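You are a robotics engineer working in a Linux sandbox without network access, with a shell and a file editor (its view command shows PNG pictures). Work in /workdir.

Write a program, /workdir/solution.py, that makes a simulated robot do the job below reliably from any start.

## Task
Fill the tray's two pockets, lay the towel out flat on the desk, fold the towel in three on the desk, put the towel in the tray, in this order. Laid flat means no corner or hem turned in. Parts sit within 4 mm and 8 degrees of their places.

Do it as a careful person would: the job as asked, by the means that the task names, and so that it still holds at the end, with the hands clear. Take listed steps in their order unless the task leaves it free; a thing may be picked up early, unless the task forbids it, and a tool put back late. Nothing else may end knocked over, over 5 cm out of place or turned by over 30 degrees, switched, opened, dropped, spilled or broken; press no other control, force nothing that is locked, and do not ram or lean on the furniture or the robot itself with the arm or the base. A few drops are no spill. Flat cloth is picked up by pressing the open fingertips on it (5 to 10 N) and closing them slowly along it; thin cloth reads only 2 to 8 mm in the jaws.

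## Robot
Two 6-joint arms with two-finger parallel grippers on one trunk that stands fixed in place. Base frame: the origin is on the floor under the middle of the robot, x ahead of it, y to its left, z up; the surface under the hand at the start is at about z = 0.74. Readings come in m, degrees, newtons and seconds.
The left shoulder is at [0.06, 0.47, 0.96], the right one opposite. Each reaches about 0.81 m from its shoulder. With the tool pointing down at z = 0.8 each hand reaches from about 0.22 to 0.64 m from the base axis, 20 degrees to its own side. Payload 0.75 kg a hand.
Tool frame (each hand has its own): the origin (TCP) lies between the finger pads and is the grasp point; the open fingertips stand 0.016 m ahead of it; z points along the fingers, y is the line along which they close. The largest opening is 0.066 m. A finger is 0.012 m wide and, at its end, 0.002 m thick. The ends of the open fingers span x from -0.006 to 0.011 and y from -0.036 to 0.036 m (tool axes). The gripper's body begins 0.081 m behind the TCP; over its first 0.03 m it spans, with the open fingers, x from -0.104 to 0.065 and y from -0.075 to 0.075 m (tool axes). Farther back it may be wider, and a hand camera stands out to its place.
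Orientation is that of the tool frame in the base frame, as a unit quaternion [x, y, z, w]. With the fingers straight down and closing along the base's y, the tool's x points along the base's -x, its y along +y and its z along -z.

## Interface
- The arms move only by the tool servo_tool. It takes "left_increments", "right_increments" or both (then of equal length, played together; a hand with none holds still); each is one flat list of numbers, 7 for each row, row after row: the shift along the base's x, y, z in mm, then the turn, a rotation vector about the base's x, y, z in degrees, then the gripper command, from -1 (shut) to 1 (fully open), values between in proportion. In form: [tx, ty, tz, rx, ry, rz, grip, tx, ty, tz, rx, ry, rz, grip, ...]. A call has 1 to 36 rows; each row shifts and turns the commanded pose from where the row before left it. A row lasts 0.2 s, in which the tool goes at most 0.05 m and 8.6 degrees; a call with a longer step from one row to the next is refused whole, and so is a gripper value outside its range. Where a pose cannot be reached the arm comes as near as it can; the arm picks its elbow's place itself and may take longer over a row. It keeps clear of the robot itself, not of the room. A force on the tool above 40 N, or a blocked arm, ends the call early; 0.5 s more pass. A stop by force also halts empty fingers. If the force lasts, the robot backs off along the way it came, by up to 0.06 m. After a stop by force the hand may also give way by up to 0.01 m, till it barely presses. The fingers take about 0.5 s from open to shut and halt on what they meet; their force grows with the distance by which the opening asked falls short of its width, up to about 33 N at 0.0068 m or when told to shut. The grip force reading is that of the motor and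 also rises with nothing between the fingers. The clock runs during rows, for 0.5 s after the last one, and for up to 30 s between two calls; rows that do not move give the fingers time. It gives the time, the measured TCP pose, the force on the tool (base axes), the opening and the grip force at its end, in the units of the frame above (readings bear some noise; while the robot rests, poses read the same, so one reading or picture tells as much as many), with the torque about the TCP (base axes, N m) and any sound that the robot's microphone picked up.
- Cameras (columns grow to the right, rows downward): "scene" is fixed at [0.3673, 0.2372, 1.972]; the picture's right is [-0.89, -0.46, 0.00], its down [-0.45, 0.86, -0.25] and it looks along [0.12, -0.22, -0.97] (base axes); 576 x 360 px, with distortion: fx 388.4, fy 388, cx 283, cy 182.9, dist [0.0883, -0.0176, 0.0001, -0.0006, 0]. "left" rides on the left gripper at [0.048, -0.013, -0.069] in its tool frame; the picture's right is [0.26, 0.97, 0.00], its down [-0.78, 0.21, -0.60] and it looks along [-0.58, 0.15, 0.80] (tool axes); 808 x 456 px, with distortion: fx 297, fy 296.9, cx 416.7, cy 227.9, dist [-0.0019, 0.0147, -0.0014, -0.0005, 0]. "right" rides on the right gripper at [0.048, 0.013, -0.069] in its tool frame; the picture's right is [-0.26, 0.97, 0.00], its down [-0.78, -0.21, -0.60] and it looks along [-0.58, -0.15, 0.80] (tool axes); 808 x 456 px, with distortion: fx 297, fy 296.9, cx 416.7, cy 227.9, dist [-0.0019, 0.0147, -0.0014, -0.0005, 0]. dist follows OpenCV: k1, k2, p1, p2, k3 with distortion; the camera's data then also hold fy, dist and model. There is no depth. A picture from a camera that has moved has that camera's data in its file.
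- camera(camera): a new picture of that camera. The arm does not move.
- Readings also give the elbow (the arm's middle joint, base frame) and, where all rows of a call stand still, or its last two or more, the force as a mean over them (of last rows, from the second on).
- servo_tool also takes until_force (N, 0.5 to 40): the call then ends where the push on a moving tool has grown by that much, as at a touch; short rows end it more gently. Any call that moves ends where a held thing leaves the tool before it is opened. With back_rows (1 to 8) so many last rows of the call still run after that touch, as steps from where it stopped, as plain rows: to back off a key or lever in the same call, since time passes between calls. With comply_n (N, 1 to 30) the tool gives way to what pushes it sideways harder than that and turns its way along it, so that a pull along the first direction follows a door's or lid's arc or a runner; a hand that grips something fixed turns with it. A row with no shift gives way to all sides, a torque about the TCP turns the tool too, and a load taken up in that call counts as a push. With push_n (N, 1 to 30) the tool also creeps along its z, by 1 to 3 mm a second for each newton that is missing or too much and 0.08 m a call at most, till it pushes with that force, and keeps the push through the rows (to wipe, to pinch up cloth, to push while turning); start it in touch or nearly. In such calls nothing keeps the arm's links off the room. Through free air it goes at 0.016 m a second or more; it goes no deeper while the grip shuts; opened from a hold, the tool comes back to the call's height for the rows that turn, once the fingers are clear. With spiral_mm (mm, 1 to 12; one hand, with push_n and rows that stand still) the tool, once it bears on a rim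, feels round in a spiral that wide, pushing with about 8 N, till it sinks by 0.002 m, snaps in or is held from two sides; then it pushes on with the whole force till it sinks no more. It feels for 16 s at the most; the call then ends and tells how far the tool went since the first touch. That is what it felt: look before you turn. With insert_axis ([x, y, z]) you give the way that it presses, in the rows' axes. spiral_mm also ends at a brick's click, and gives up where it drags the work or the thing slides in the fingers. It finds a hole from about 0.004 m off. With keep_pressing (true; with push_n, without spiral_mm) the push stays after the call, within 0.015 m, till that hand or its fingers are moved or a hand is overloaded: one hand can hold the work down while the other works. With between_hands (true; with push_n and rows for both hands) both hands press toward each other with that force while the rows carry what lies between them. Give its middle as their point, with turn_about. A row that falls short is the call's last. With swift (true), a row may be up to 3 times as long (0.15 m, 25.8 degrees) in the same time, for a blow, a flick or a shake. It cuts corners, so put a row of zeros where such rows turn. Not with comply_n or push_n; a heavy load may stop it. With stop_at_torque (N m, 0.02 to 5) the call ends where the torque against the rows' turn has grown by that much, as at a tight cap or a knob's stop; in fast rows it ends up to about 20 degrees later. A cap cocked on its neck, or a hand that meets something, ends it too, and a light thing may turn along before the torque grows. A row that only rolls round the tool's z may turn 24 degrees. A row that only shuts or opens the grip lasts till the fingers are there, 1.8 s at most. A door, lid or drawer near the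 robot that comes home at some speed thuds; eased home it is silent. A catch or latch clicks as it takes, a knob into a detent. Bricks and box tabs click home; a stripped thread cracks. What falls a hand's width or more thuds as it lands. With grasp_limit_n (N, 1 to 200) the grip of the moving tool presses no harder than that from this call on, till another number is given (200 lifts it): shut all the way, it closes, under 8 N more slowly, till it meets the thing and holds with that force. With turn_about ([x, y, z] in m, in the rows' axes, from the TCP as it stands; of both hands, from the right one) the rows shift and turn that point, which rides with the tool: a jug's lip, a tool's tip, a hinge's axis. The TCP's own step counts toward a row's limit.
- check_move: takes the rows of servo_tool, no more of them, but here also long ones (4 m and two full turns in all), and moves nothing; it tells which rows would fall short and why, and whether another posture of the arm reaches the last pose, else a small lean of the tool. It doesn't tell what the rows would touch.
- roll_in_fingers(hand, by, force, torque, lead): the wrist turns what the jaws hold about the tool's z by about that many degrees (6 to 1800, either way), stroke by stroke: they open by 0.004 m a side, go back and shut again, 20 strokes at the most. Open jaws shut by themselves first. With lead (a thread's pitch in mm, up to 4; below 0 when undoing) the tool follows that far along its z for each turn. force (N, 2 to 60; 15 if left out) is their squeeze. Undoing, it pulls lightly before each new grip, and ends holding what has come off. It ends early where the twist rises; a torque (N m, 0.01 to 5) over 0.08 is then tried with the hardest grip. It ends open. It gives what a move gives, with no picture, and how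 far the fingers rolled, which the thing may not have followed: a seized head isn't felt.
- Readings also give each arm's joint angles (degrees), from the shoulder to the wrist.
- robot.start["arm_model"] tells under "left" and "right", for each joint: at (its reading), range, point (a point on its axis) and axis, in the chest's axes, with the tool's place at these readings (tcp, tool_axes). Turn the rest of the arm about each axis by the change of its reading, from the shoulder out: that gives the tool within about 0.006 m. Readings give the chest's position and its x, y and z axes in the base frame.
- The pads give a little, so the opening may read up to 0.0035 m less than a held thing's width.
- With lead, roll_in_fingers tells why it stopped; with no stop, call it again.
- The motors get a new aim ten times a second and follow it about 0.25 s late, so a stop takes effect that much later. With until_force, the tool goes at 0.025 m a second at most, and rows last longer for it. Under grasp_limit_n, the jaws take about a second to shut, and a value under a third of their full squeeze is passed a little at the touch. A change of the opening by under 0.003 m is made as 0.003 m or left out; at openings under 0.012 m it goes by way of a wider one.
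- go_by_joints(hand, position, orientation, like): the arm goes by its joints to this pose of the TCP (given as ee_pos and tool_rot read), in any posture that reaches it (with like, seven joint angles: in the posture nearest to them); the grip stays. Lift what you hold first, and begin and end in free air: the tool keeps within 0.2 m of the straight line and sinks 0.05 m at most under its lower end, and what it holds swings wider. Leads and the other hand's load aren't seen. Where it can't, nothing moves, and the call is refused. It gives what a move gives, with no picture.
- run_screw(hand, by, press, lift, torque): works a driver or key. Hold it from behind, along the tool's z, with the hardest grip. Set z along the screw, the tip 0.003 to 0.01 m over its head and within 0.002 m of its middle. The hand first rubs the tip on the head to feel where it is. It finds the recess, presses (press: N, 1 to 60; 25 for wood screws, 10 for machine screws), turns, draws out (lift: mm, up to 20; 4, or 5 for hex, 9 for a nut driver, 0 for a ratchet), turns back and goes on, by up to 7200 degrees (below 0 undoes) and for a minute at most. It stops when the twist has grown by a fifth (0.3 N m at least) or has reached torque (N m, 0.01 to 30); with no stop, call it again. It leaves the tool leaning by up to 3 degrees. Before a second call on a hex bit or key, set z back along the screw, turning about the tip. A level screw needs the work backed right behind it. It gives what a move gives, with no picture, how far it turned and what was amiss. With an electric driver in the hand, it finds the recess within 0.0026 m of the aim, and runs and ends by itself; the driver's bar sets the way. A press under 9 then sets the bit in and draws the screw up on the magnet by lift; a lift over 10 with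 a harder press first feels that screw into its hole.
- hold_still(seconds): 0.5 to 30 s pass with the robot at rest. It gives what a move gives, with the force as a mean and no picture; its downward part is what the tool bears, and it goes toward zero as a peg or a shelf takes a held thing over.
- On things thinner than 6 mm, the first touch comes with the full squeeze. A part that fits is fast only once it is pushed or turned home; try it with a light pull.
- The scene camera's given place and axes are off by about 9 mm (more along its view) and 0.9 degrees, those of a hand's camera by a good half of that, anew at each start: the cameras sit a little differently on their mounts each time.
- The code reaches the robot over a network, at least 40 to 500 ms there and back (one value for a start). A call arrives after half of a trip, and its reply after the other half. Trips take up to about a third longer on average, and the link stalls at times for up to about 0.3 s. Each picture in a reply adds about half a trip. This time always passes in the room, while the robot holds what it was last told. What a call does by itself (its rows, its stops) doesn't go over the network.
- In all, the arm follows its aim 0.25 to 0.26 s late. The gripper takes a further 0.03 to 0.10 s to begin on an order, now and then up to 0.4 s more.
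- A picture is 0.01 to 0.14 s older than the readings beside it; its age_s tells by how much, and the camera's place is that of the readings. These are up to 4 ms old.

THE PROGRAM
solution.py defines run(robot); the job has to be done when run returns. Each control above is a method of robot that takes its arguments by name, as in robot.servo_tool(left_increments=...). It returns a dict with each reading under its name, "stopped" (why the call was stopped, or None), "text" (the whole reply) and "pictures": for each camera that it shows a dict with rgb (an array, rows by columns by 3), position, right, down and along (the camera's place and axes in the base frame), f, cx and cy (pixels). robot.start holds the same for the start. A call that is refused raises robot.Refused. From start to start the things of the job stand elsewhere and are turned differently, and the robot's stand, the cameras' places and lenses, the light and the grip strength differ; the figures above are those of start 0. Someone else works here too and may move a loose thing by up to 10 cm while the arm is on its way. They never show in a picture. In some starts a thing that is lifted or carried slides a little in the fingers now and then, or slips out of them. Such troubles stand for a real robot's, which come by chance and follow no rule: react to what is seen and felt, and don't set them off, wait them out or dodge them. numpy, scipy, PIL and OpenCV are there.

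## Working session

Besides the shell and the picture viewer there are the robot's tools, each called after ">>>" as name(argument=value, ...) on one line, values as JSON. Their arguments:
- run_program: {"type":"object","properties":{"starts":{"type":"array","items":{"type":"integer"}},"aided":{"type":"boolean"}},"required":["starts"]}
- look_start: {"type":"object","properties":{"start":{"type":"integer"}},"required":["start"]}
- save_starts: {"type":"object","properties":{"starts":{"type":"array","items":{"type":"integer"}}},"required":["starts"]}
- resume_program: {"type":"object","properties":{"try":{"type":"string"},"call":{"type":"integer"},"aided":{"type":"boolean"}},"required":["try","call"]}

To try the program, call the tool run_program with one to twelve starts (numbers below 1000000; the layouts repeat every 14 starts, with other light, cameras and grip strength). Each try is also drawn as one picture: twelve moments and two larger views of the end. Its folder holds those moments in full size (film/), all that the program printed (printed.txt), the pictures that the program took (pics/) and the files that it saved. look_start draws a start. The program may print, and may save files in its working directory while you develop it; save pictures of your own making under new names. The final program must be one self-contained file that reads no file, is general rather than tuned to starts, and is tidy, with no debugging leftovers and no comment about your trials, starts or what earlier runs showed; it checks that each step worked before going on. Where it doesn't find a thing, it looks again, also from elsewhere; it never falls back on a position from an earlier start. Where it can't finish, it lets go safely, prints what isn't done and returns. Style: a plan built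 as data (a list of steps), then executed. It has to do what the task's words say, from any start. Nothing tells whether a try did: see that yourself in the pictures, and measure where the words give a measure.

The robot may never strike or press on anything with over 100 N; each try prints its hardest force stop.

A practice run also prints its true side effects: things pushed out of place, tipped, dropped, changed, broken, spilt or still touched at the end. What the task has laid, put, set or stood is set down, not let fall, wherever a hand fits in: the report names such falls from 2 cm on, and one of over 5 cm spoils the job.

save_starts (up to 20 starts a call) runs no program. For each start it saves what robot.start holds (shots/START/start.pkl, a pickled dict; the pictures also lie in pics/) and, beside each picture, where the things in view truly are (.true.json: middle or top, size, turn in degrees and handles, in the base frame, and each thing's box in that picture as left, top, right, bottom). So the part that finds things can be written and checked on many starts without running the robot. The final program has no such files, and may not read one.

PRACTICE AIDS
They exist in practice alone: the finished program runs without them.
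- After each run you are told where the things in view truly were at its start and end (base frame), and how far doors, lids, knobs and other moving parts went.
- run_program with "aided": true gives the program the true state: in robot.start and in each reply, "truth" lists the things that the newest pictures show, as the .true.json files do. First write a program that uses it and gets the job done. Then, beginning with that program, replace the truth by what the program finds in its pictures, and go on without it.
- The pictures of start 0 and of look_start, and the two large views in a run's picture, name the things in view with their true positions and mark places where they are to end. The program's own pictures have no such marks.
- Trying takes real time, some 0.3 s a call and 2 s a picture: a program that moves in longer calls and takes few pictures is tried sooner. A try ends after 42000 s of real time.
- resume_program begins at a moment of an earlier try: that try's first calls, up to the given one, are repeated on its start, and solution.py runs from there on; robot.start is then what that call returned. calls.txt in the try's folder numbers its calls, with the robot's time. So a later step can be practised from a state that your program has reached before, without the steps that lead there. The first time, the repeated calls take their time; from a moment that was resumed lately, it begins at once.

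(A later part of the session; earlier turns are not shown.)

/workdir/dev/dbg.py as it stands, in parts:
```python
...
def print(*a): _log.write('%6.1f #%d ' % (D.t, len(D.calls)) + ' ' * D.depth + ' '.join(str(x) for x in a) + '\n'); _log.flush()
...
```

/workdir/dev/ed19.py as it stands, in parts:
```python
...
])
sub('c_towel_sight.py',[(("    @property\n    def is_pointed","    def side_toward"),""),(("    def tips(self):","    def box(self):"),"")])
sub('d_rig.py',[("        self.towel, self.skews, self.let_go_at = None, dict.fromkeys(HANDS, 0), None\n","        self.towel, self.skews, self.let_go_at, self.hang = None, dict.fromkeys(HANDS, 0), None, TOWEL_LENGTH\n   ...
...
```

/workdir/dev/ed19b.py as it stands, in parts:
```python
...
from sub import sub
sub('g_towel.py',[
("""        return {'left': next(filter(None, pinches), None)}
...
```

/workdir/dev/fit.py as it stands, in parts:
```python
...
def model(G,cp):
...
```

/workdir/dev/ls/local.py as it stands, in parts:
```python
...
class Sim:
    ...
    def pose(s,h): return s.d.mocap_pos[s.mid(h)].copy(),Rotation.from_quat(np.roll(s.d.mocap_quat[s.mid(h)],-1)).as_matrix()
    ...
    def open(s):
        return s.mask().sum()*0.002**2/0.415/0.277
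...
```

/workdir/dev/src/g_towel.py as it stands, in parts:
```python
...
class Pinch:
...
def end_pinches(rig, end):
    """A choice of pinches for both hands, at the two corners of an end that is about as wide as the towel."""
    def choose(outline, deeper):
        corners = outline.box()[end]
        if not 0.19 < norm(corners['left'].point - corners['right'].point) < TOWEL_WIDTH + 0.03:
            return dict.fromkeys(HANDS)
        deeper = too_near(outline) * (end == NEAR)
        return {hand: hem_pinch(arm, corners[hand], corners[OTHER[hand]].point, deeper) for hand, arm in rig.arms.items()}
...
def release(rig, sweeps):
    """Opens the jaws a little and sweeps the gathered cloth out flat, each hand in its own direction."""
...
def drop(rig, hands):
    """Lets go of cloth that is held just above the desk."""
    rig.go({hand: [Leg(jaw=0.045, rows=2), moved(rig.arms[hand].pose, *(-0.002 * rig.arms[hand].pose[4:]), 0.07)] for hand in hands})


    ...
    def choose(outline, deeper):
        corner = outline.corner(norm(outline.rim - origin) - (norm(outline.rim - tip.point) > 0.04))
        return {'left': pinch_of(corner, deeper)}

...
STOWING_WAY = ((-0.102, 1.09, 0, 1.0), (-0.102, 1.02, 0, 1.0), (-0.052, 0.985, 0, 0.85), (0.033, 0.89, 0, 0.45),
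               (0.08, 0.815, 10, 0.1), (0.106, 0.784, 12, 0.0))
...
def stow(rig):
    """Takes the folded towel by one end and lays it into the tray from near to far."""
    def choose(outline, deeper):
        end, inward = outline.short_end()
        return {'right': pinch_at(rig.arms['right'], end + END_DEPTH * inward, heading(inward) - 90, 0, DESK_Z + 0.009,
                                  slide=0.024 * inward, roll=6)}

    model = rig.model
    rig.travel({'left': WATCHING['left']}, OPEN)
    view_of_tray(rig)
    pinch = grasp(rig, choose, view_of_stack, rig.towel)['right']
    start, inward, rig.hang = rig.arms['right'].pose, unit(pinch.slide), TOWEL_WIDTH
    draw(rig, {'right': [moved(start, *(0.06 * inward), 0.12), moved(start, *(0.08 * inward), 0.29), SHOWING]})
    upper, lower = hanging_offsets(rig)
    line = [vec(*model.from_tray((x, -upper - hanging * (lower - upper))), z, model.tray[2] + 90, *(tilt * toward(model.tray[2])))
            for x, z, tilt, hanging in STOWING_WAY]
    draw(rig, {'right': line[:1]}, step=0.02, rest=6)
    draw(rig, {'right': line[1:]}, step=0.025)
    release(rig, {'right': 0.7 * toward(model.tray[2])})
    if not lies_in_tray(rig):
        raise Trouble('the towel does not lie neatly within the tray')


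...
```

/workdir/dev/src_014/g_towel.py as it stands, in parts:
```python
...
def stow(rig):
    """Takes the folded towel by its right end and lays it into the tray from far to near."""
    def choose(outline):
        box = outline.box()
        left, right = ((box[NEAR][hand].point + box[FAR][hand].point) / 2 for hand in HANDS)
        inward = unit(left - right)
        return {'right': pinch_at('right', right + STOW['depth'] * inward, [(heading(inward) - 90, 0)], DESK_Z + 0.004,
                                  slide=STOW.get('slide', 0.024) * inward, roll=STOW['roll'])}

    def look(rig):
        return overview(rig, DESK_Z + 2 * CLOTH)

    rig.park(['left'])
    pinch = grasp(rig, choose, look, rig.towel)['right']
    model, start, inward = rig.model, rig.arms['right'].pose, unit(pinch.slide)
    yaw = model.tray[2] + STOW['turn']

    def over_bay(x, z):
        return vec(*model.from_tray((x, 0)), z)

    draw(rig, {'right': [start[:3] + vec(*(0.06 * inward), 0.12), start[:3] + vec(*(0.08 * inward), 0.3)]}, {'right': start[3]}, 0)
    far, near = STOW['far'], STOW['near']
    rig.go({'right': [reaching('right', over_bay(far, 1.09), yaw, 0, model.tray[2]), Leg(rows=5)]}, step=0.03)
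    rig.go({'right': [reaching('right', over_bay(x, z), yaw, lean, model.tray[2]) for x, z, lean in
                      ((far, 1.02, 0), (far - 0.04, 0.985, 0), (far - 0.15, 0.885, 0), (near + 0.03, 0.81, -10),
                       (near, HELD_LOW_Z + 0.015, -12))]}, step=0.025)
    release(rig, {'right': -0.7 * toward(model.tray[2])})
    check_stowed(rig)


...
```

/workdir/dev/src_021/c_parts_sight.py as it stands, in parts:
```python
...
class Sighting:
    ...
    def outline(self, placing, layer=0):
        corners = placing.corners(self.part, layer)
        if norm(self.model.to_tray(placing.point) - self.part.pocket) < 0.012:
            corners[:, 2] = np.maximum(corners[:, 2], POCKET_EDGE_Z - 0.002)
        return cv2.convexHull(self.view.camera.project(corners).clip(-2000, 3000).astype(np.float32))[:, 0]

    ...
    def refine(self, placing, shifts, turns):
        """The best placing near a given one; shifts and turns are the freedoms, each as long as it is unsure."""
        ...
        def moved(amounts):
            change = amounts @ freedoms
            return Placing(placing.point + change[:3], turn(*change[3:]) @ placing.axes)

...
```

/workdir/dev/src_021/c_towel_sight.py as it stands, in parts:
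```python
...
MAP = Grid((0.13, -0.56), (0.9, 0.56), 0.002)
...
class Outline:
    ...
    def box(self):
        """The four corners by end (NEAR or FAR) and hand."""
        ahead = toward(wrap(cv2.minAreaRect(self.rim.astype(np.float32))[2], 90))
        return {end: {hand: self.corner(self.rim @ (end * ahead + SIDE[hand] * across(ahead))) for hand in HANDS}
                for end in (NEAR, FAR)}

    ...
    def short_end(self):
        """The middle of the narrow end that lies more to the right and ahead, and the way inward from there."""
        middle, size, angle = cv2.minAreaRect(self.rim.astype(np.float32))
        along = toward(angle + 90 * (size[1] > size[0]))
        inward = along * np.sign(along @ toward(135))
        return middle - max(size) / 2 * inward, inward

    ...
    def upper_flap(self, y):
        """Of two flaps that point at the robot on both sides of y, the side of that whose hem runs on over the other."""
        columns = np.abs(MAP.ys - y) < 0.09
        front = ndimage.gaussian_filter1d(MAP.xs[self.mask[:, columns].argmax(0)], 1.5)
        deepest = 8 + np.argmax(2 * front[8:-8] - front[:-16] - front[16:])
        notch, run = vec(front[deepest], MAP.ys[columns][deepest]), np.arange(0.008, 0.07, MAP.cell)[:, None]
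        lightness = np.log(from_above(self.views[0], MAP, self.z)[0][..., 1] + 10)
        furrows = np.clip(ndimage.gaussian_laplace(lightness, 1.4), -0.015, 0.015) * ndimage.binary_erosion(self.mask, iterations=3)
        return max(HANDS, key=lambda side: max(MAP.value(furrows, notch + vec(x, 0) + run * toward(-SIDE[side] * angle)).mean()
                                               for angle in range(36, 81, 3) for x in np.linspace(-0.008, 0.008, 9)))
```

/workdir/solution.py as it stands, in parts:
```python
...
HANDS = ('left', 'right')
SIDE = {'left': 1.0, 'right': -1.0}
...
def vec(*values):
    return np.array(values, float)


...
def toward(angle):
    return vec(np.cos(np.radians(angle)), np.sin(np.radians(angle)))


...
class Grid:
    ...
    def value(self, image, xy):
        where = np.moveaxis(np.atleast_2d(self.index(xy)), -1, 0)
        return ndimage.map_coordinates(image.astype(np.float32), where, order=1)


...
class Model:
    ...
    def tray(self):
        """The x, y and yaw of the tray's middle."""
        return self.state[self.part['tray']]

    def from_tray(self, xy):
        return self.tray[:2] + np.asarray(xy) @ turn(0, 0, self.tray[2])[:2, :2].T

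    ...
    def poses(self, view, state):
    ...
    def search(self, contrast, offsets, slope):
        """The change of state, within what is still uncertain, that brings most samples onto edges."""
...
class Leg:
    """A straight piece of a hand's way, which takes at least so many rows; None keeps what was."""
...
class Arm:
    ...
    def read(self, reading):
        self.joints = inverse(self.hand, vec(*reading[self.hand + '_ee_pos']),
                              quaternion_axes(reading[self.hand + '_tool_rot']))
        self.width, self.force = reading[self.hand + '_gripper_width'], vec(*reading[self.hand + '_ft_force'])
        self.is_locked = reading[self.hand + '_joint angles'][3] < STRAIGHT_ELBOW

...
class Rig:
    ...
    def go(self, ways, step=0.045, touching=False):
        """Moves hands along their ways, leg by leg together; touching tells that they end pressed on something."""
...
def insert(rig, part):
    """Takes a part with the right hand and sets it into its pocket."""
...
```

```bash
cd /workdir && cat dev/src/c_parts_sight.py dev/src/e_parts.py; cat dev/mk.py
```

```text
# ---------------------------------------------------------------- seeing the parts

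def ramp(values, zero, one):
    return np.clip((values - zero) / (one - zero), -1, 1)


def channels(view, blur=0.8):
    return np.moveaxis(cv2.GaussianBlur(view.rgb, (0, 0), blur), -1, 0)


def towel_evidence(view):
    """From -1 to 1 for each pixel: how surely it shows the teal towel. The robot's dark grey tells nothing."""
    red, green, blue = channels(view, 0.5)
    teal = (green + blue - 1.7 * red) / (red + green + blue + 40)
    return np.clip((teal - 0.04) / 0.12, 0, 1) * (red < 170) + np.clip((teal + 0.04) / 0.12, -1, 0) * (red > 50)


def soap_evidence(view, model):
    red, green, blue = channels(view)
    return [ramp((green - blue) / (red + green + blue + 30), 0.235, 0.285)]


def jar_evidence(view, model):
    """The evidence for the jar's body and that for its lid, whose copper is told from the desk's wood alone."""
    red, green, blue = channels(view, 1.0)
    total = red + green + blue + 20
    grey = np.minimum(ramp(blue / total, 0.218, 0.235), ramp(red, 45, 60))
    copper = np.minimum(ramp((2 * green - red - 1.36 * blue) / total, -0.047, -0.059), ramp(red, 45, 60))
    rows, columns = np.mgrid[:red.shape[0]:4, :red.shape[1]:4]
    floor, rim, platform = (view.camera.ground(np.c_[columns.ravel(), rows.ravel()] + 1.5, z)
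                            for z in (DESK_Z, RIM_Z, PLATFORM_Z))
    tray = model.over_tray(floor, 0.004) | model.over_tray(rim, 0.004)
    desk = model.on_desk(floor) & (platform[:, 0] > PLATFORM_END + 0.005) & ~tray
    tray, desk = (cv2.resize(mask.reshape(rows.shape).astype(np.float32), red.shape[::-1]) > 0.5 for mask in (tray, desk))
    either = np.maximum(grey, copper)
    body = np.select([desk, tray], [np.maximum(grey, 0.8 * copper), grey], np.minimum(either, 0))
    lid = np.select([desk, tray], [either, np.maximum(grey, 0) * ramp(red, 215, 235)], np.minimum(either, 0))
    towel, soap = cv2.dilate(towel_evidence(view), np.ones((5, 5))) > 0.5, soap_evidence(view, model)[0] > 0
    return [np.select([towel, soap], [-1, -0.2], layer) for layer in (body, lid)]


def rings(*profile):
    return np.array([(*(radius * toward(angle)), z) for radius, z in profile for angle in range(0, 360, 12)])


def rounded_box(half, radius):
    ball = unit(np.mgrid[:3, :3, :3].reshape(3, -1).T[1:])
    signs = 2 * np.mgrid[:2, :2, :2].reshape(3, -1).T - 1
    return (signs[:, None] * (half - radius + radius * ball)).reshape(-1, 3)


@dataclass(eq=False)
class Part:
    """A convex part whose own z is up when it stands as it should.

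    Its layers are the points of the whole and of a cap on it; evidence gives a picture for each.
    """
    name: str
    half: np.ndarray
    layers: list
    is_round: bool
    pocket: np.ndarray
    evidence: callable

    def stances(self):
        """The ways in which it can rest on a level."""
        return [np.eye(3), turn(0, 90, 0)] + ([] if self.is_round else [turn(90, 0, 0)])


JAR_LID = rings((0.021, 0.0215), (0.021, 0.0325), (0.02, 0.0335))
JAR = Part('jar', vec(0.021, 0.021, 0.0335), [np.r_[rings((0.018, -0.0335), (0.0205, -0.031)), JAR_LID], JAR_LID],
           True, ROUND_POCKET, jar_evidence)
SOAP = Part('soap', vec(0.035, 0.014, 0.025), [rounded_box(vec(0.035, 0.014, 0.025), 0.003)],
            False, SLOT, soap_evidence)


@dataclass
class Placing:
    """Where a part is, and what share of its outline's area the picture bears out."""
    point: np.ndarray
    axes: np.ndarray
    support: float = 0.0

    @property
    def tilt(self):
        return np.degrees(np.arccos(min(abs(self.axes[2, 2]), 1)))

    def corners(self, part, layer=0):
        return self.point + part.layers[layer] @ self.axes.T


class Sighting:
    """Fits a part's outline to what one picture shows of it."""

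    def __init__(self, part, view, model):
        self.part, self.view, self.model = part, view, model
        self.layers = [(layer * (1 - view.hidden)).astype(np.float32) for layer in part.evidence(view, model)]
        self.row_sums = [np.cumsum(gain, 1, dtype=float) - gain / 2 for gain in np.diff(self.layers, axis=0, prepend=0)]

    def outline(self, placing, layer=0):
        corners = placing.corners(self.part, layer)
        if norm(self.model.to_tray(placing.point) - self.part.pocket) < 0.012:
            corners[:, 2] = np.maximum(corners[:, 2], POCKET_EDGE_Z - 0.002)
        return cv2.convexHull(self.view.camera.project(corners).clip(-2000, 3000).astype(np.float32))[:, 0]

    def mask(self, placing, margin=0, layer=0):
        outline = np.round(self.outline(placing, layer)).astype(np.int32)
        mask = cv2.fillConvexPoly(np.zeros_like(self.view.hidden), outline, 1)
        return cv2.dilate(mask, cv2.getStructuringElement(cv2.MORPH_ELLIPSE, (2 * margin + 1,) * 2))

    def score(self, placing):
        """The sum of the evidence inside the outlines, taken along their borders."""
        total = 0.0
        for layer, sums in enumerate(self.row_sums):
            loop = self.outline(placing, layer)
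            loop = np.r_[loop, loop[:1]]
            length = np.r_[0, np.cumsum(norm(np.diff(loop, axis=0)))]
            x, y = (np.interp(np.linspace(0, length[-1], 241), length, values) for values in loop.T)
            x = np.clip(x, 0, sums.shape[1] - 1)
            total += ndimage.map_coordinates(sums, [(y[1:] + y[:-1]) / 2, (x[1:] + x[:-1]) / 2], order=1) @ np.diff(y)
        return total

    def refine(self, placing, shifts, turns):
        """The best placing near a given one; shifts and turns are the freedoms, each as long as it is unsure."""
        freedoms = np.array([(*s, 0, 0, 0) for s in shifts] + [(0, 0, 0, *t) for t in turns])
        area = max(cv2.contourArea(self.outline(placing)), 1.0)

        def moved(amounts):
            change = amounts @ freedoms
            return Placing(placing.point + change[:3], turn(*change[3:]) @ placing.axes)

        amounts = np.zeros(len(freedoms))
        for size in (0.7, 0.15):
            simplex = amounts + size * np.r_[np.zeros((1, len(amounts))), np.eye(len(amounts))]
            amounts = optimize.minimize(lambda a: 0.002 * a @ a - self.score(moved(a)) / area, amounts, method='Nelder-Mead',
                                        options=dict(initial_simplex=simplex, xatol=0.01, fatol=1e-4, maxfev=300)).x
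        best = moved(amounts)
        inside, near = self.mask(best) > 0, self.mask(best, int(0.2 * area ** 0.5) + 1) > 0
        evidence = np.where(self.mask(best, 0, -1) > 0, self.layers[-1], self.layers[0])
        borne = np.sum(evidence[inside] > 0.2)
        against = np.sum(evidence[inside] < -0.2) + np.sum(evidence[near & ~inside] > 0.2)
        best.support = borne / max(borne + against, 0.55 * area)
        return best

    def resting(self, level=DESK_Z):
        """The part as it rests on a level anywhere in view, or None."""
        share = np.mean([sample(self.layers[0], self.view.camera.project(ROOM.points(level + z)))
                         for z in (0.012, 0.03)], 0)
        share = ndimage.gaussian_filter(share, 0.009 / ROOM.cell)
        found = []
        for _ in range(2):
            xy = ROOM.xy.reshape(-1, 2)[share.argmax()]
            if share.max() < 0:
                break
            share[norm(ROOM.xy - xy) < 0.05] = -1
            for number, stance in enumerate(self.part.stances()):
                height = np.abs(stance[2]) @ self.part.half
                turns = [] if self.part.is_round and not number else [(0, 0, 30)]
                for yaw in range(0, 360 if self.part.is_round else 180, 60) if turns else (0,):
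                    start = Placing(vec(*xy, level + height), turn(0, 0, yaw) @ stance)
                    placing = self.refine(start, 0.015 * np.eye(3)[:2], turns)
                    found.append((placing.support - 0.06 * bool(number), len(found), placing))
            if max(found)[0] > 0.8:
                break
        return max(found)[2] if found and max(found)[0] > 0.55 else None

    def held(self, expected):
        """The part between the jaws, where it can only have slid along them or pivoted about them."""
        x, y, z = self.view.tool[1].T
        return self.refine(expected, (0.005 * x, 0.0006 * y, 0.005 * z), (0.6 * x, 5 * y) + ((0.6 * z,) * (not self.part.is_round)))

    def rim_share(self, placing):
        """How much of an upright round part's top rim runs along edges of the picture, give or take a little."""
        circle = rings((self.part.half[0], self.part.half[2]))
        shifts = np.mgrid[-3:3.1:0.5, -3:3.1:0.5, -2:2.1:2].reshape(3, -1).T / 1000
        pixels = self.view.camera.project(placing.point + shifts[:, None] + circle)
        normal = unit(pixels - pixels.mean(1, keepdims=True))
        smooth = np.log(cv2.GaussianBlur(self.view.rgb, (0, 0), 1.0) + 20)
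        down, right = (sample(slope, pixels) for slope in np.gradient(smooth, axis=(0, 1)))
        over = norm(right * normal[..., :1] + down * normal[..., 1:])
        along = norm(right * normal[..., 1:] - down * normal[..., :1])
        seen = self.view.camera.shows(pixels) & (sample(self.view.hidden, pixels) == 0)
        return np.max(np.sum(seen & (over > 0.02) & (over > 2 * along), 1) / np.maximum(seen.sum(1), 0.6 * len(circle)))

    def seated(self):
        """The part as it sits in or on its pocket."""
        axes = turn(0, 0, self.model.tray[2] + 90)
        expected = Placing(vec(*self.model.from_tray(self.part.pocket), TRAY_FLOOR_Z + self.part.half[2]), axes, 1.0)
        if self.part.is_round and self.rim_share(expected) > 0.72:
            return expected
        return self.refine(expected, np.diag([0.002, 0.002, 0.006]), (3 * axes[:, 0], 6 * axes[:, 1]))

    def in_tray(self):
        """The part in its pocket or, failing that, however it has come to rest in or on the tray; or None."""
        seated = self.seated()
        if seated.support > 0.45:
            return seated
        found = [seated, self.resting(TRAY_FLOOR_Z), self.resting(BLOCK_Z)]
        found = [self.refine(placing, 0.005 * np.eye(3), 12 * np.eye(3)) for placing in found if placing is not None]
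        best = max(found, key=lambda placing: placing.support)
        best = seated if seated.support > best.support - 0.1 else best
        return best if best.support > 0.3 else None


# ---------------------------------------------------------------- the parts

GRIP_MIDDLE = vec(0.0035, 0, 0)
CARRY_GAP = 0.012
HANDOVER_SPOTS = np.array([(0.30, 0.0), (0.36, -0.01), (0.30, -0.06), (0.30, 0.04), (0.38, 0.04)])
TIPPING_SPOTS = np.array([(0.40, -0.09), (0.36, -0.06), (0.44, -0.11)])
TIP_FROM, TIP_TO = 42.0, -48.0
SETTING_YAW = {JAR: 55.0, SOAP: 90.0}


def lookouts(model):
    """Pairs of poses from which the hands' cameras see the whole desk and the tray between them."""
    x, y, _ = model.tray
    return [(leaning((0.30, 0.30, 1.05), -10, -15), leaning((0.28, -0.12, 1.0), 30, -5)),
            (leaning((0.38, 0.42, 0.95), -100), leaning((x - 0.1, y - 0.03, 0.93), 90)),
            (leaning((0.42, 0.15, 0.97), -100), leaning((x - 0.02, y + 0.07, 0.95), -80)),
            (leaning((0.33, 0.18, 0.95), 60), leaning((x - 0.18, y, 0.95), 0))]


def sight(rig, part, view):
    """Where a view shows a part, be it on the desk, in its pocket or elsewhere in the tray; or None."""
    sighting = Sighting(part, view, rig.model)
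    placing = sighting.resting()
    if placing is None or rig.model.over_tray(placing.point, 0.03):
        placing = sighting.in_tray() if view.name in HANDS and rig.model.over_tray(view.camera.place, 0.07) else None
    if placing is not None:
        rig.parts[part] = placing
    return placing


def notice_others(rig, part, view):
    """Notes where the other part stands on the desk, so that the hands keep off it."""
    for other in {JAR, SOAP} - {part}:
        if other not in rig.parts or not rig.model.over_tray(rig.parts[other].point):
            placing = Sighting(other, view, rig.model).resting()
            if placing is not None and not rig.model.over_tray(placing.point, 0.03):
                rig.parts[other] = placing


def find(rig, part):
    """Looks for a part from one pair of lookouts after another, beginning elsewhere each time."""
    rig.parts.pop(part, None)
    rig.searches[part] += 1
    for poses in np.roll(lookouts(rig.model), 1 - rig.searches[part], axis=0):
        rig.travel(dict(zip(HANDS, poses)), OPEN)
        views = [rig.look(name) for name in (*HANDS, 'scene')]
        rig.towel = Outline(rig.model, views)
        if any(sight(rig, part, view) for view in views[:2]):
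            notice_others(rig, part, views[0])
            return
    rig.park()
    if not sight(rig, part, rig.look('scene')):
        raise Trouble(f'the {part.name} is not to be seen')


def obstacles(rig, part):
    """Points of everything else that stands on the desk."""
    rim = rig.model.from_tray(TRAY_HALF * np.mgrid[-1:1:21j, -1:1:11j].reshape(2, -1).T)
    others = [placing.corners(other)[::3, :2] for other, placing in rig.parts.items() if other is not part]
    return np.concatenate([rim, rig.towel.rim[::5], *others])


def gaps(points, others):
    return norm(np.asarray(points)[..., None, :2] - others).min(-1)


def lengthwise(part, placing):
    """The heading of the longest of a part's level axes; from a jar that lies, it points from the lid to the foot."""
    level = np.argsort(np.abs(placing.axes[2]))[:2]
    return heading(-placing.axes[:, level[np.argmax(part.half[level])]])


def grasp_pose(rig, hand, part, placing, lean=None):
    """The pose in which a hand best takes a part, leaning as asked or else as little as it can; or None."""
    bearing, upright = bearing_of(hand, placing.point), placing.tilt < 45
    top = placing.corners(part)[:, 2].max()
    depth = (0.016 if part.is_round else 0.008) if upright else min(0.026, top - DESK_Z - 0.021)
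    point = vec(*placing.point[:2], top - depth)
    if upright:
        point[:2] += (point[2] - placing.point[2]) * placing.axes[:2, 2] / placing.axes[2, 2]
    if rig.model.over_tray(point):
        bearing = rig.model.tray[2] + 80
    if part.is_round and placing.tilt < 8:
        yaws = bearing + np.arange(-75, 76, 15)
    else:
        yaws = lengthwise(part, placing) + vec(0, 180)
    near, choices = obstacles(rig, part), []
    for yaw in bearing + wrap(yaws - bearing):
        fingers = point[:2] + np.outer((-0.04, 0.04), across(toward(yaw)))
        cost = abs(yaw - bearing) + 5000 * max(0.02 - gaps(fingers, near).min(), 0)
        choices += [(cost + 30 * abs(angle) + 200 * abs(roll), yaw, angle, roll) for roll in (0, -8, 8, -16, 16)
                    for angle in (range(-20, 36, 5) if lean is None else (lean,))]
    for _, yaw, angle, roll in sorted(choices):
        pose = leaning(point, yaw, angle, roll)
        pose[:3] -= axes_of(pose) @ GRIP_MIDDLE
        if all(rig.arms[hand].reaches(moved(pose, z=z), opening(part, placing)) for z in (0, 0.06)):
            return pose
    return None


def opening(part, placing):
    return 0.05 if part is SOAP and abs(placing.axes[2, 1]) < 0.7 else OPEN


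def lean_of(pose):
    return np.inf if pose is None else norm(pose[4:])


def hover(rig, hand, part, lean):
    """Brings the open hand over a part, following it if it has been moved; returns the pose to take it in."""
    arm = rig.arms[hand]
    for _ in range(5):
        placing = rig.parts[part]
        pose = grasp_pose(rig, hand, part, placing, lean)
        if pose is None:
            del rig.parts[part]
            raise Trouble(f'the {part.name} is out of the {hand} hand\'s reach')
        above = moved(pose, z=placing.corners(part)[:, 2].max() + 0.036 - pose[2])
        if norm(arm.pose[:3] - above[:3]) < 0.008 and norm(arm.pose[3:] - above[3:]) < 20:
            return pose, above
        rig.travel({hand: above}, OPEN)
        for aside in (0, 0.05, -0.05):
            if aside:
                back = vec(*(aside * across(toward(pose[3])) - 0.03 * toward(pose[3])), 0.08)
                rig.go({hand: arm.reaching(leaning(above[:3] + back, pose[3]))})
            view = rig.look(hand)
            if sight(rig, part, view):
                notice_others(rig, part, view)
                break
        else:
            del rig.parts[part]
            raise Trouble(f'the {part.name} is no longer where it was')
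    raise Trouble(f'the {part.name} does not stay in one place')


def in_tool(arm, placing):
    point, axes = arm.tool
    return Placing(axes.T @ (placing.point - point), axes.T @ placing.axes)


def in_room(tool, grip):
    return Placing(tool[0] + tool[1] @ grip.point, tool[1] @ grip.axes)


def pick(rig, hand, part, lean=None):
    """Takes a part and lifts it a little; returns how it sits in the tool's frame."""
    arm = rig.arms[hand]
    pose, above = hover(rig, hand, part, lean)
    rig.go({hand: [Leg(above, opening(part, rig.parts[part])), Leg(pose, rows=3)]}, step=0.015)
    rig.settle(hand, pose, 0.0015)
    grip = in_tool(arm, rig.parts.pop(part))
    thickness = 2 * part.half[np.argmax(np.abs(grip.axes[1]))]
    if norm(arm.tool[0] - pose[:3]) > 0.005:
        raise Trouble(f'the fingers do not get down beside the {part.name}')
    rig.go({hand: [Leg(jaw=thickness + 0.004), Leg(jaw=thickness - 0.004), Leg(jaw=0.0), Leg()]}, touching=True)
    if abs(arm.width - thickness + 0.001) > 0.005:
        raise Trouble(f'the fingers did not close on the {part.name}')
    rig.go({hand: Leg(moved(pose, z=CARRY_GAP), rows=3)})
    grip.point[1] = 0
    if not part.is_round:
        across_jaws = grip.axes[:, np.argmax(np.abs(grip.axes[1]))]
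        grip.axes = turning(across_jaws * np.sign(across_jaws[1]), vec(0, 1, 0)) @ grip.axes
    return grip


def turning(direction, goal):
    """The least rotation that takes one direction to another."""
    axis = np.cross(direction, goal)
    return turn(*(unit(axis) * np.degrees(np.arctan2(norm(axis), direction @ goal))))


def carry(rig, hand, part, goal):
    """Takes the held part to a pose close above the desk, round what is in the way or else over it."""
    start, near = rig.arms[hand].pose, obstacles(rig, part)
    needed = min(0.052, *(gaps([start, goal], near) - 0.002))
    shares = np.linspace(0, 1, 12)[:, None]
    best = (np.inf, [moved(pose, z=max(0.09 + goal[2] - pose[2], 0)) for pose in (start, goal)])
    for offset in [np.zeros(2)] + [radius * toward(angle) for radius in (0.05, 0.1, 0.16) for angle in range(0, 360, 20)]:
        middle = moved((start + goal) / 2, *offset)
        legs = norm(np.diff([start[:2], middle[:2], goal[:2]], axis=0))
        way = np.r_[start + shares * (middle - start), middle + shares * (goal - middle)]
        if (legs.sum() < best[0] and gaps(way, near).min() >= max(needed, 0.025) and rig.arms[hand].reaches(middle, 0.04)
                and rig.model.on_desk(middle, 0.035) and middle[0] > PLATFORM_END + 0.06):
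            best = (legs.sum(), [middle])
    rig.go({hand: best[1] + [goal]}, step=0.022)


def let_go(rig, hand, gap):
    arm = rig.arms[hand]
    rig.go({hand: [Leg(jaw=arm.width + 0.001), Leg(jaw=min(arm.width + gap, OPEN))]}, touching=True)
    rig.go({hand: [Leg(moved(arm.pose, z=0.035), rows=4), moved(arm.pose, z=0.07)]}, step=0.02)


def set_down(rig, hand, part, grip, spot, yaw, lean):
    """Carries the held part to a spot of the desk and sets it down there."""
    pose = leaning((0, 0, 0), yaw, lean)
    own = in_room((pose[:3], axes_of(pose)), grip)
    pose[:3] = vec(*(spot - own.point[:2]), DESK_Z - own.corners(part)[:, 2].min())
    carry(rig, hand, part, moved(pose, z=CARRY_GAP))
    rig.go({hand: Leg(moved(pose, z=-0.002), rows=4)}, touching=True)
    rig.parts[part] = in_room(rig.arms[hand].tool, grip)
    let_go(rig, hand, OPEN)


def free_spot(rig, part, spots):
    room = np.minimum(gaps(spots, obstacles(rig, part)), 0.09) + rig.model.on_desk(spots, 0.04)
    return spots[np.argmax(room)]


def bring(rig, part):
    """Has a part stand upright where the right hand can take it straight from above."""
    for _ in range(7):
        if part not in rig.parts:
            find(rig, part)
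        placing = rig.parts[part]
        leans = {hand: lean_of(grasp_pose(rig, hand, part, placing)) for hand in HANDS}
        hand = 'right' if leans['right'] <= leans['left'] else 'left'
        if hand == 'right' and leans[hand] == 0 and placing.tilt < 45:
            return
        rig.park([other for other in HANDS if other != hand])
        if hand == 'right' and leans[hand] == 0:
            stand_up(rig, part)
            continue
        grip = pick(rig, hand, part)
        spot, pose = free_spot(rig, part, HANDOVER_SPOTS), rig.arms[hand].pose
        yaw = bearing_of('right', spot) - 180 * (hand == 'left') if not part.is_round else bearing_of(hand, spot)
        set_down(rig, hand, part, grip, spot, yaw, pose[4:] @ toward(pose[3]))
    raise Trouble(f'the {part.name} does not come to stand within the right hand\'s reach')


def stand_up(rig, part):
    """Turns a part that lies by a quarter about the jaws, having first laid it where there is room for that."""
    spot = free_spot(rig, part, TIPPING_SPOTS)
    yaw = bearing_of('right', spot) - 80
    placing = rig.parts[part]
    askew = wrap(lengthwise(part, placing) - yaw, 360 if part.is_round else 180)
    if norm(placing.point[:2] - spot) > 0.05 or abs(askew) > 20:
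        grip = pick(rig, 'right', part)
        own = lengthwise(part, in_room((np.zeros(3), STRAIGHT_DOWN), grip)) * part.is_round
        set_down(rig, 'right', part, grip, spot, yaw + 180 * (abs(own) > 90), 0)
    else:
        grip = pick(rig, 'right', part, TIP_FROM)
        pose = moved(rig.arms['right'].pose, z=0.025)
        rig.go({'right': [pose, leaning(pose[:3], pose[3], TIP_TO)]}, step=0.02)
        set_down(rig, 'right', part, grip, spot, pose[3], TIP_TO)


def over_pocket(rig, part, grip, foot_z, aside=(0.0, 0.0)):
    """The pose that holds the part upright and in line with its pocket, its foot at a given height."""
    yaw = rig.model.tray[2] + SETTING_YAW[part]
    axes = axes_of(leaning((0, 0, 0), yaw))
    up = axes @ grip.axes[:, 2]
    axes = turning(up * np.sign(up[2]), vec(0, 0, 1)) @ axes
    if not part.is_round:
        axes = turn(0, 0, wrap(yaw - heading(axes @ grip.axes[:, 0]), 180)) @ axes
    middle = vec(*rig.model.from_tray(part.pocket + aside), foot_z + part.half[2])
    return pose_of('right', middle - axes @ grip.point, axes)


def regard_grip(rig, part, grip):
    """Looks at the held part; returns how it now sits in the hand, and the view."""
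    arm, view = rig.arms['right'], rig.look('right')
    placing = Sighting(part, view, rig.model).held(in_room(view.tool, grip))
    return (in_tool(arm, placing) if placing.support > 0.25 else grip), view


def refit_tray(rig, view, *placings):
    """Lets a view tell anew where the tray is, as it slides at a touch."""
    index = rig.model.part['tray']
    rig.model.cov[index, index] += vec(0.002, 0.002, 0.5) ** 2
    return rig.model.fit_room(view, covered(rig, view, *placings))


def is_seated(rig, part, placing):
    if placing is None:
        return False
    miss = vec(*(rig.model.to_tray(placing.point) - part.pocket), placing.point[2] - TRAY_FLOOR_Z - part.half[2])
    return norm(miss[:2]) < 0.003 and miss[2] < 0.004 and placing.tilt < 6


def insert(rig, part):
    """Takes a part with the right hand and sets it into its pocket."""
    arm, model = rig.arms['right'], rig.model
    rig.park(['left'])
    grip = pick(rig, 'right', part)
    clear_z, beside = RIM_Z + 0.018, 0.058 * toward(SETTING_YAW[part] - 90)
    if model.over_tray(arm.pose):
        rig.go({'right': moved(arm.pose, z=max(clear_z - in_room(arm.tool, grip).corners(part)[:, 2].min(), 0))}, step=0.008)
        grip, _ = regard_grip(rig, part, grip)
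    else:
        entry = vec(beside[0], TRAY_HALF[1] + 0.056 - part.pocket[1])
        carry(rig, 'right', part, over_pocket(rig, part, grip, DESK_Z + CARRY_GAP, entry))
        grip, _ = regard_grip(rig, part, grip)
        rig.go({'right': over_pocket(rig, part, grip, clear_z, entry)}, step=0.015)
    rig.go({'right': over_pocket(rig, part, grip, clear_z, beside)}, step=0.02)
    grip, view = regard_grip(rig, part, grip)
    if not refit_tray(rig, view, (part, in_room(view.tool, grip))):
        set_down(rig, 'right', part, grip, free_spot(rig, part, HANDOVER_SPOTS[2:]), 70, 0)
        survey(rig)
        raise Trouble('the tray is not where it was')
    rig.go({'right': over_pocket(rig, part, grip, clear_z - 0.008)}, step=0.015)
    for nudge in ((0, 0), (0, 0), (0, 0.002), (0, -0.002), (0.002, 0), (-0.002, 0)):
        rig.go({'right': over_pocket(rig, part, grip, BLOCK_Z + 0.005)}, step=0.006)
        grip, _ = regard_grip(rig, part, grip)
        rig.settle('right', over_pocket(rig, part, grip, BLOCK_Z + 0.003, nudge))
        entered = over_pocket(rig, part, grip, POCKET_EDGE_Z - 0.007, nudge)
        rig.bear({'right': entered}, 0.003)
        if arm.tool[0][2] - entered[2] < 0.0035:
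            break
    rig.bear({'right': moved(arm.pose, z=TRAY_FLOOR_Z - POCKET_EDGE_Z + 0.005)}, 0.004)
    let_go(rig, 'right', 0.011)
    if not is_seated(rig, part, sight(rig, part, rig.look('right'))):
        raise Trouble(f'the {part.name} does not sit in its pocket')
import glob,sys
def source():
    return ''.join(open(f).read() for f in sorted(glob.glob('/workdir/dev/src/[a-z]_*.py')))
def build():
    open('/workdir/dev/S.py','w').write(source())
if __name__=='__main__':
    build()
    if len(sys.argv)>1:
        extra=''.join(open('/workdir/dev/'+f).read() for f in sys.argv[1:] if f!='final')
        open('/workdir/solution.py','w').write(source()+extra)
        compile(source()+extra,'solution.py','exec')
```

```bash
cd /workdir && python3 dev/mk.py dbg.py && python3 dev/mock3.py 0 2 2>&1 | grep -v "^ *[0-9.]* #" | cut -c1-200 | head -20; python3 dev/mk.py final && python3 - <<'E'
import ast,re,collections
s=open('solution.py').read(); t=ast.parse(s)
words=collections.Counter(re.findall(r'[A-Za-z_][A-Za-z_0-9]*',s))
names=set()
for n in ast.walk(t):
    if isinstance(n,(ast.FunctionDef,ast.ClassDef)): names.add(n.name)
    elif isinstance(n,ast.Name) and isinstance(n.ctx,ast.Store): names.add(n.id)
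    elif isinstance(n,ast.Attribute) and isinstance(n.ctx,ast.Store): names.add(n.attr)
    elif isinstance(n,ast.alias): names.add(n.asname or n.name)
loads=collections.Counter([n.id for n in ast.walk(t) if isinstance(n,ast.Name) and isinstance(n.ctx,ast.Load)]+[n.attr for n in ast.walk(t) if isinstance(n,ast.Attribute) and isinstance(n.ctx,ast.Load)])
print('unused',sorted(n for n in names if not loads[n]))
for f in ast.walk(t):
    if isinstance(f,ast.FunctionDef):
        used={n.id for n in ast.walk(f) if isinstance(n,ast.Name) and isinstance(n.ctx,ast.Load)}
        u=[a.arg for a in f.args.args if a.arg not in used and a.arg!='self']+[n.id for n in ast.walk(f) if isinstance(n,ast.Name) and isinstance(n.ctx,ast.Store) and n.id not in used and n.id!='_']
        if u: print(f.name,u)
print([(i+1,len(l)) for i,l in enumerate(s.split('\n')) if len(l)>128]); print(len(s.split('\n')), [l for l in s.split('\n') if re.search(r'open\(|print\(|truth',l)])
E
```

```text
g ok 25 s, cpu 1.5
g ok 15 s, cpu 0.6
g ok 32 s, cpu 0.9
{'left': 20, 'right': 0} {'left': array([ 0.387, -0.053,  0.798, -4.224, 15.957, -1.178]), 'right': array([ 0.565, -0.088,  0.815, 90.   ,  2.392, 26.811])}
g ok 15 s, cpu 0.1
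g ok 15 s, cpu 0.1
g ok 15 s, cpu 0.1
g ok 35 s, cpu 1.0
g ok 16 s, cpu 0.9
g ok 30 s, cpu 1.3
{'left': 20, 'right': 0} {'left': array([ 0.387, -0.053,  0.798, -4.683, 15.947, -1.306]), 'right': array([ 0.565, -0.086,  0.815, 90.   ,  3.184, 27.421])}
g ok 15 s, cpu 0.1
g ok 15 s, cpu 0.1
g ok 15 s, cpu 0.1
unused ['_', '__init__']
soap_evidence ['model']
choose ['deeper']
[(713, 132), (827, 129), (857, 132), (1672, 133), (1978, 130)]
2063 ["            print(f'Could not {step.aim}: {trouble}.')", "                print('Not done:', '; '.join(step.aim for step in PLAN[number - step.back:]))", "    print('Done.')"]
```

```bash
cd /workdir && python3 - <<'E'
import sys; sys.path.insert(0,'dev'); from sub import sub
sub('c_parts_sight.py',[
("def soap_evidence(view, model):","def soap_evidence(view, _model):"),
("""        return self.refine(expected, (0.005 * x, 0.0006 * y, 0.005 * z), (0.6 * x, 5 * y) + ((0.6 * z,) * (not self.part.is_round)))
""","""        turns = [0.6 * x, 5 * y] + ([] if self.part.is_round else [0.6 * z])
        return self.refine(expected, (0.005 * x, 0.0006 * y, 0.005 * z), turns)
"""),
])
sub('g_towel.py',[
('''    def choose(outline, deeper):
        corners = outline.box()[end]''','''    def choose(outline, _deeper):
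        corners = outline.box()[end]'''),
('''    def choose(outline, deeper):
        end, inward = outline.short_end()''','''    def choose(outline, _deeper):
        end, inward = outline.short_end()'''),
('''    rig.go({hand: [Leg(jaw=0.045, rows=2), moved(rig.arms[hand].pose, *(-0.002 * rig.arms[hand].pose[4:]), 0.07)] for hand in hands})
''','''    poses = {hand: rig.arms[hand].pose for hand in hands}
    rig.go({hand: [Leg(jaw=0.045, rows=2), moved(pose, *(-0.002 * pose[4:]), 0.07)] for hand, pose in poses.items()})
'''),
('''    line = [vec(*model.from_tray((x, -upper - hanging * (lower - upper))), z, model.tray[2] + 90, *(tilt * toward(model.tray[2])))
            for x, z, tilt, hanging in STOWING_WAY]
''','''    yaw = model.tray[2]
    line = [vec(*model.from_tray((x, -upper - hanging * (lower - upper))), z, yaw + 90, *(tilt * toward(yaw)))
            for x, z, tilt, hanging in STOWING_WAY]
'''),
("    release(rig, {'right': 0.7 * toward(model.tray[2])})","    release(rig, {'right': 0.7 * toward(yaw)})"),
])
sub('c_towel_sight.py',[
('''        furrows = np.clip(ndimage.gaussian_laplace(lightness, 1.4), -0.015, 0.015) * ndimage.binary_erosion(self.mask, iterations=3)
        return max(HANDS, key=lambda side: max(MAP.value(furrows, notch + vec(x, 0) + run * toward(-SIDE[side] * angle)).mean()
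                                               for angle in range(36, 81, 3) for x in np.linspace(-0.008, 0.008, 9)))
''','''        furrows = np.clip(ndimage.gaussian_laplace(lightness, 1.4), -0.015, 0.015)
        furrows *= ndimage.binary_erosion(self.mask, iterations=3)

        def plainest_hem(side):
            return max(MAP.value(furrows, notch + vec(x, 0) + run * toward(-SIDE[side] * angle)).mean()
                       for angle in range(36, 81, 3) for x in np.linspace(-0.008, 0.008, 9))
        return max(HANDS, key=plainest_hem)
''')])
E
python3 dev/mk.py dbg.py && python3 dev/mock2.py 0 2>&1 | grep -v "^ *[0-9.]* #" | cut -c1-200 | head -24; python3 dev/mk.py final; sed -n 827p solution.py; rm -rf dev/src_022; cp -r dev/src dev/src_022; cp solution.py dev/final_022.py
```

```text
g ok 25 s, cpu 1.4
g ok 15 s, cpu 0.6
g ok 24 s, cpu 1.2
g ok 14 s, cpu 0.1
 call 35 flatten/lay_toward/draw left {'limit': array([ 26.,  39.,  48.,  44.,  18., -97.])}
 call 35 flatten/lay_toward/draw right {'limit': array([ 26.,  39.,  48.,  44.,  18., -97.])}
g ok 26 s, cpu 1.8
g ok 18 s, cpu 1.1
g ok 14 s, cpu 0.5
g TROUBLE the folds are askew
g ok 42 s, cpu 0.9
g TROUBLE the towel hangs too short for that
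g ok 18 s, cpu 0.0
g TROUBLE the towel hangs too short for that
g ok 18 s, cpu 0.0
g TROUBLE the towel hangs too short for that
g ok 18 s, cpu 0.0
g TROUBLE the towel hangs too short for that
g ok 18 s, cpu 0.1
g ok 25 s, cpu 1.5
        box = self.box()
```

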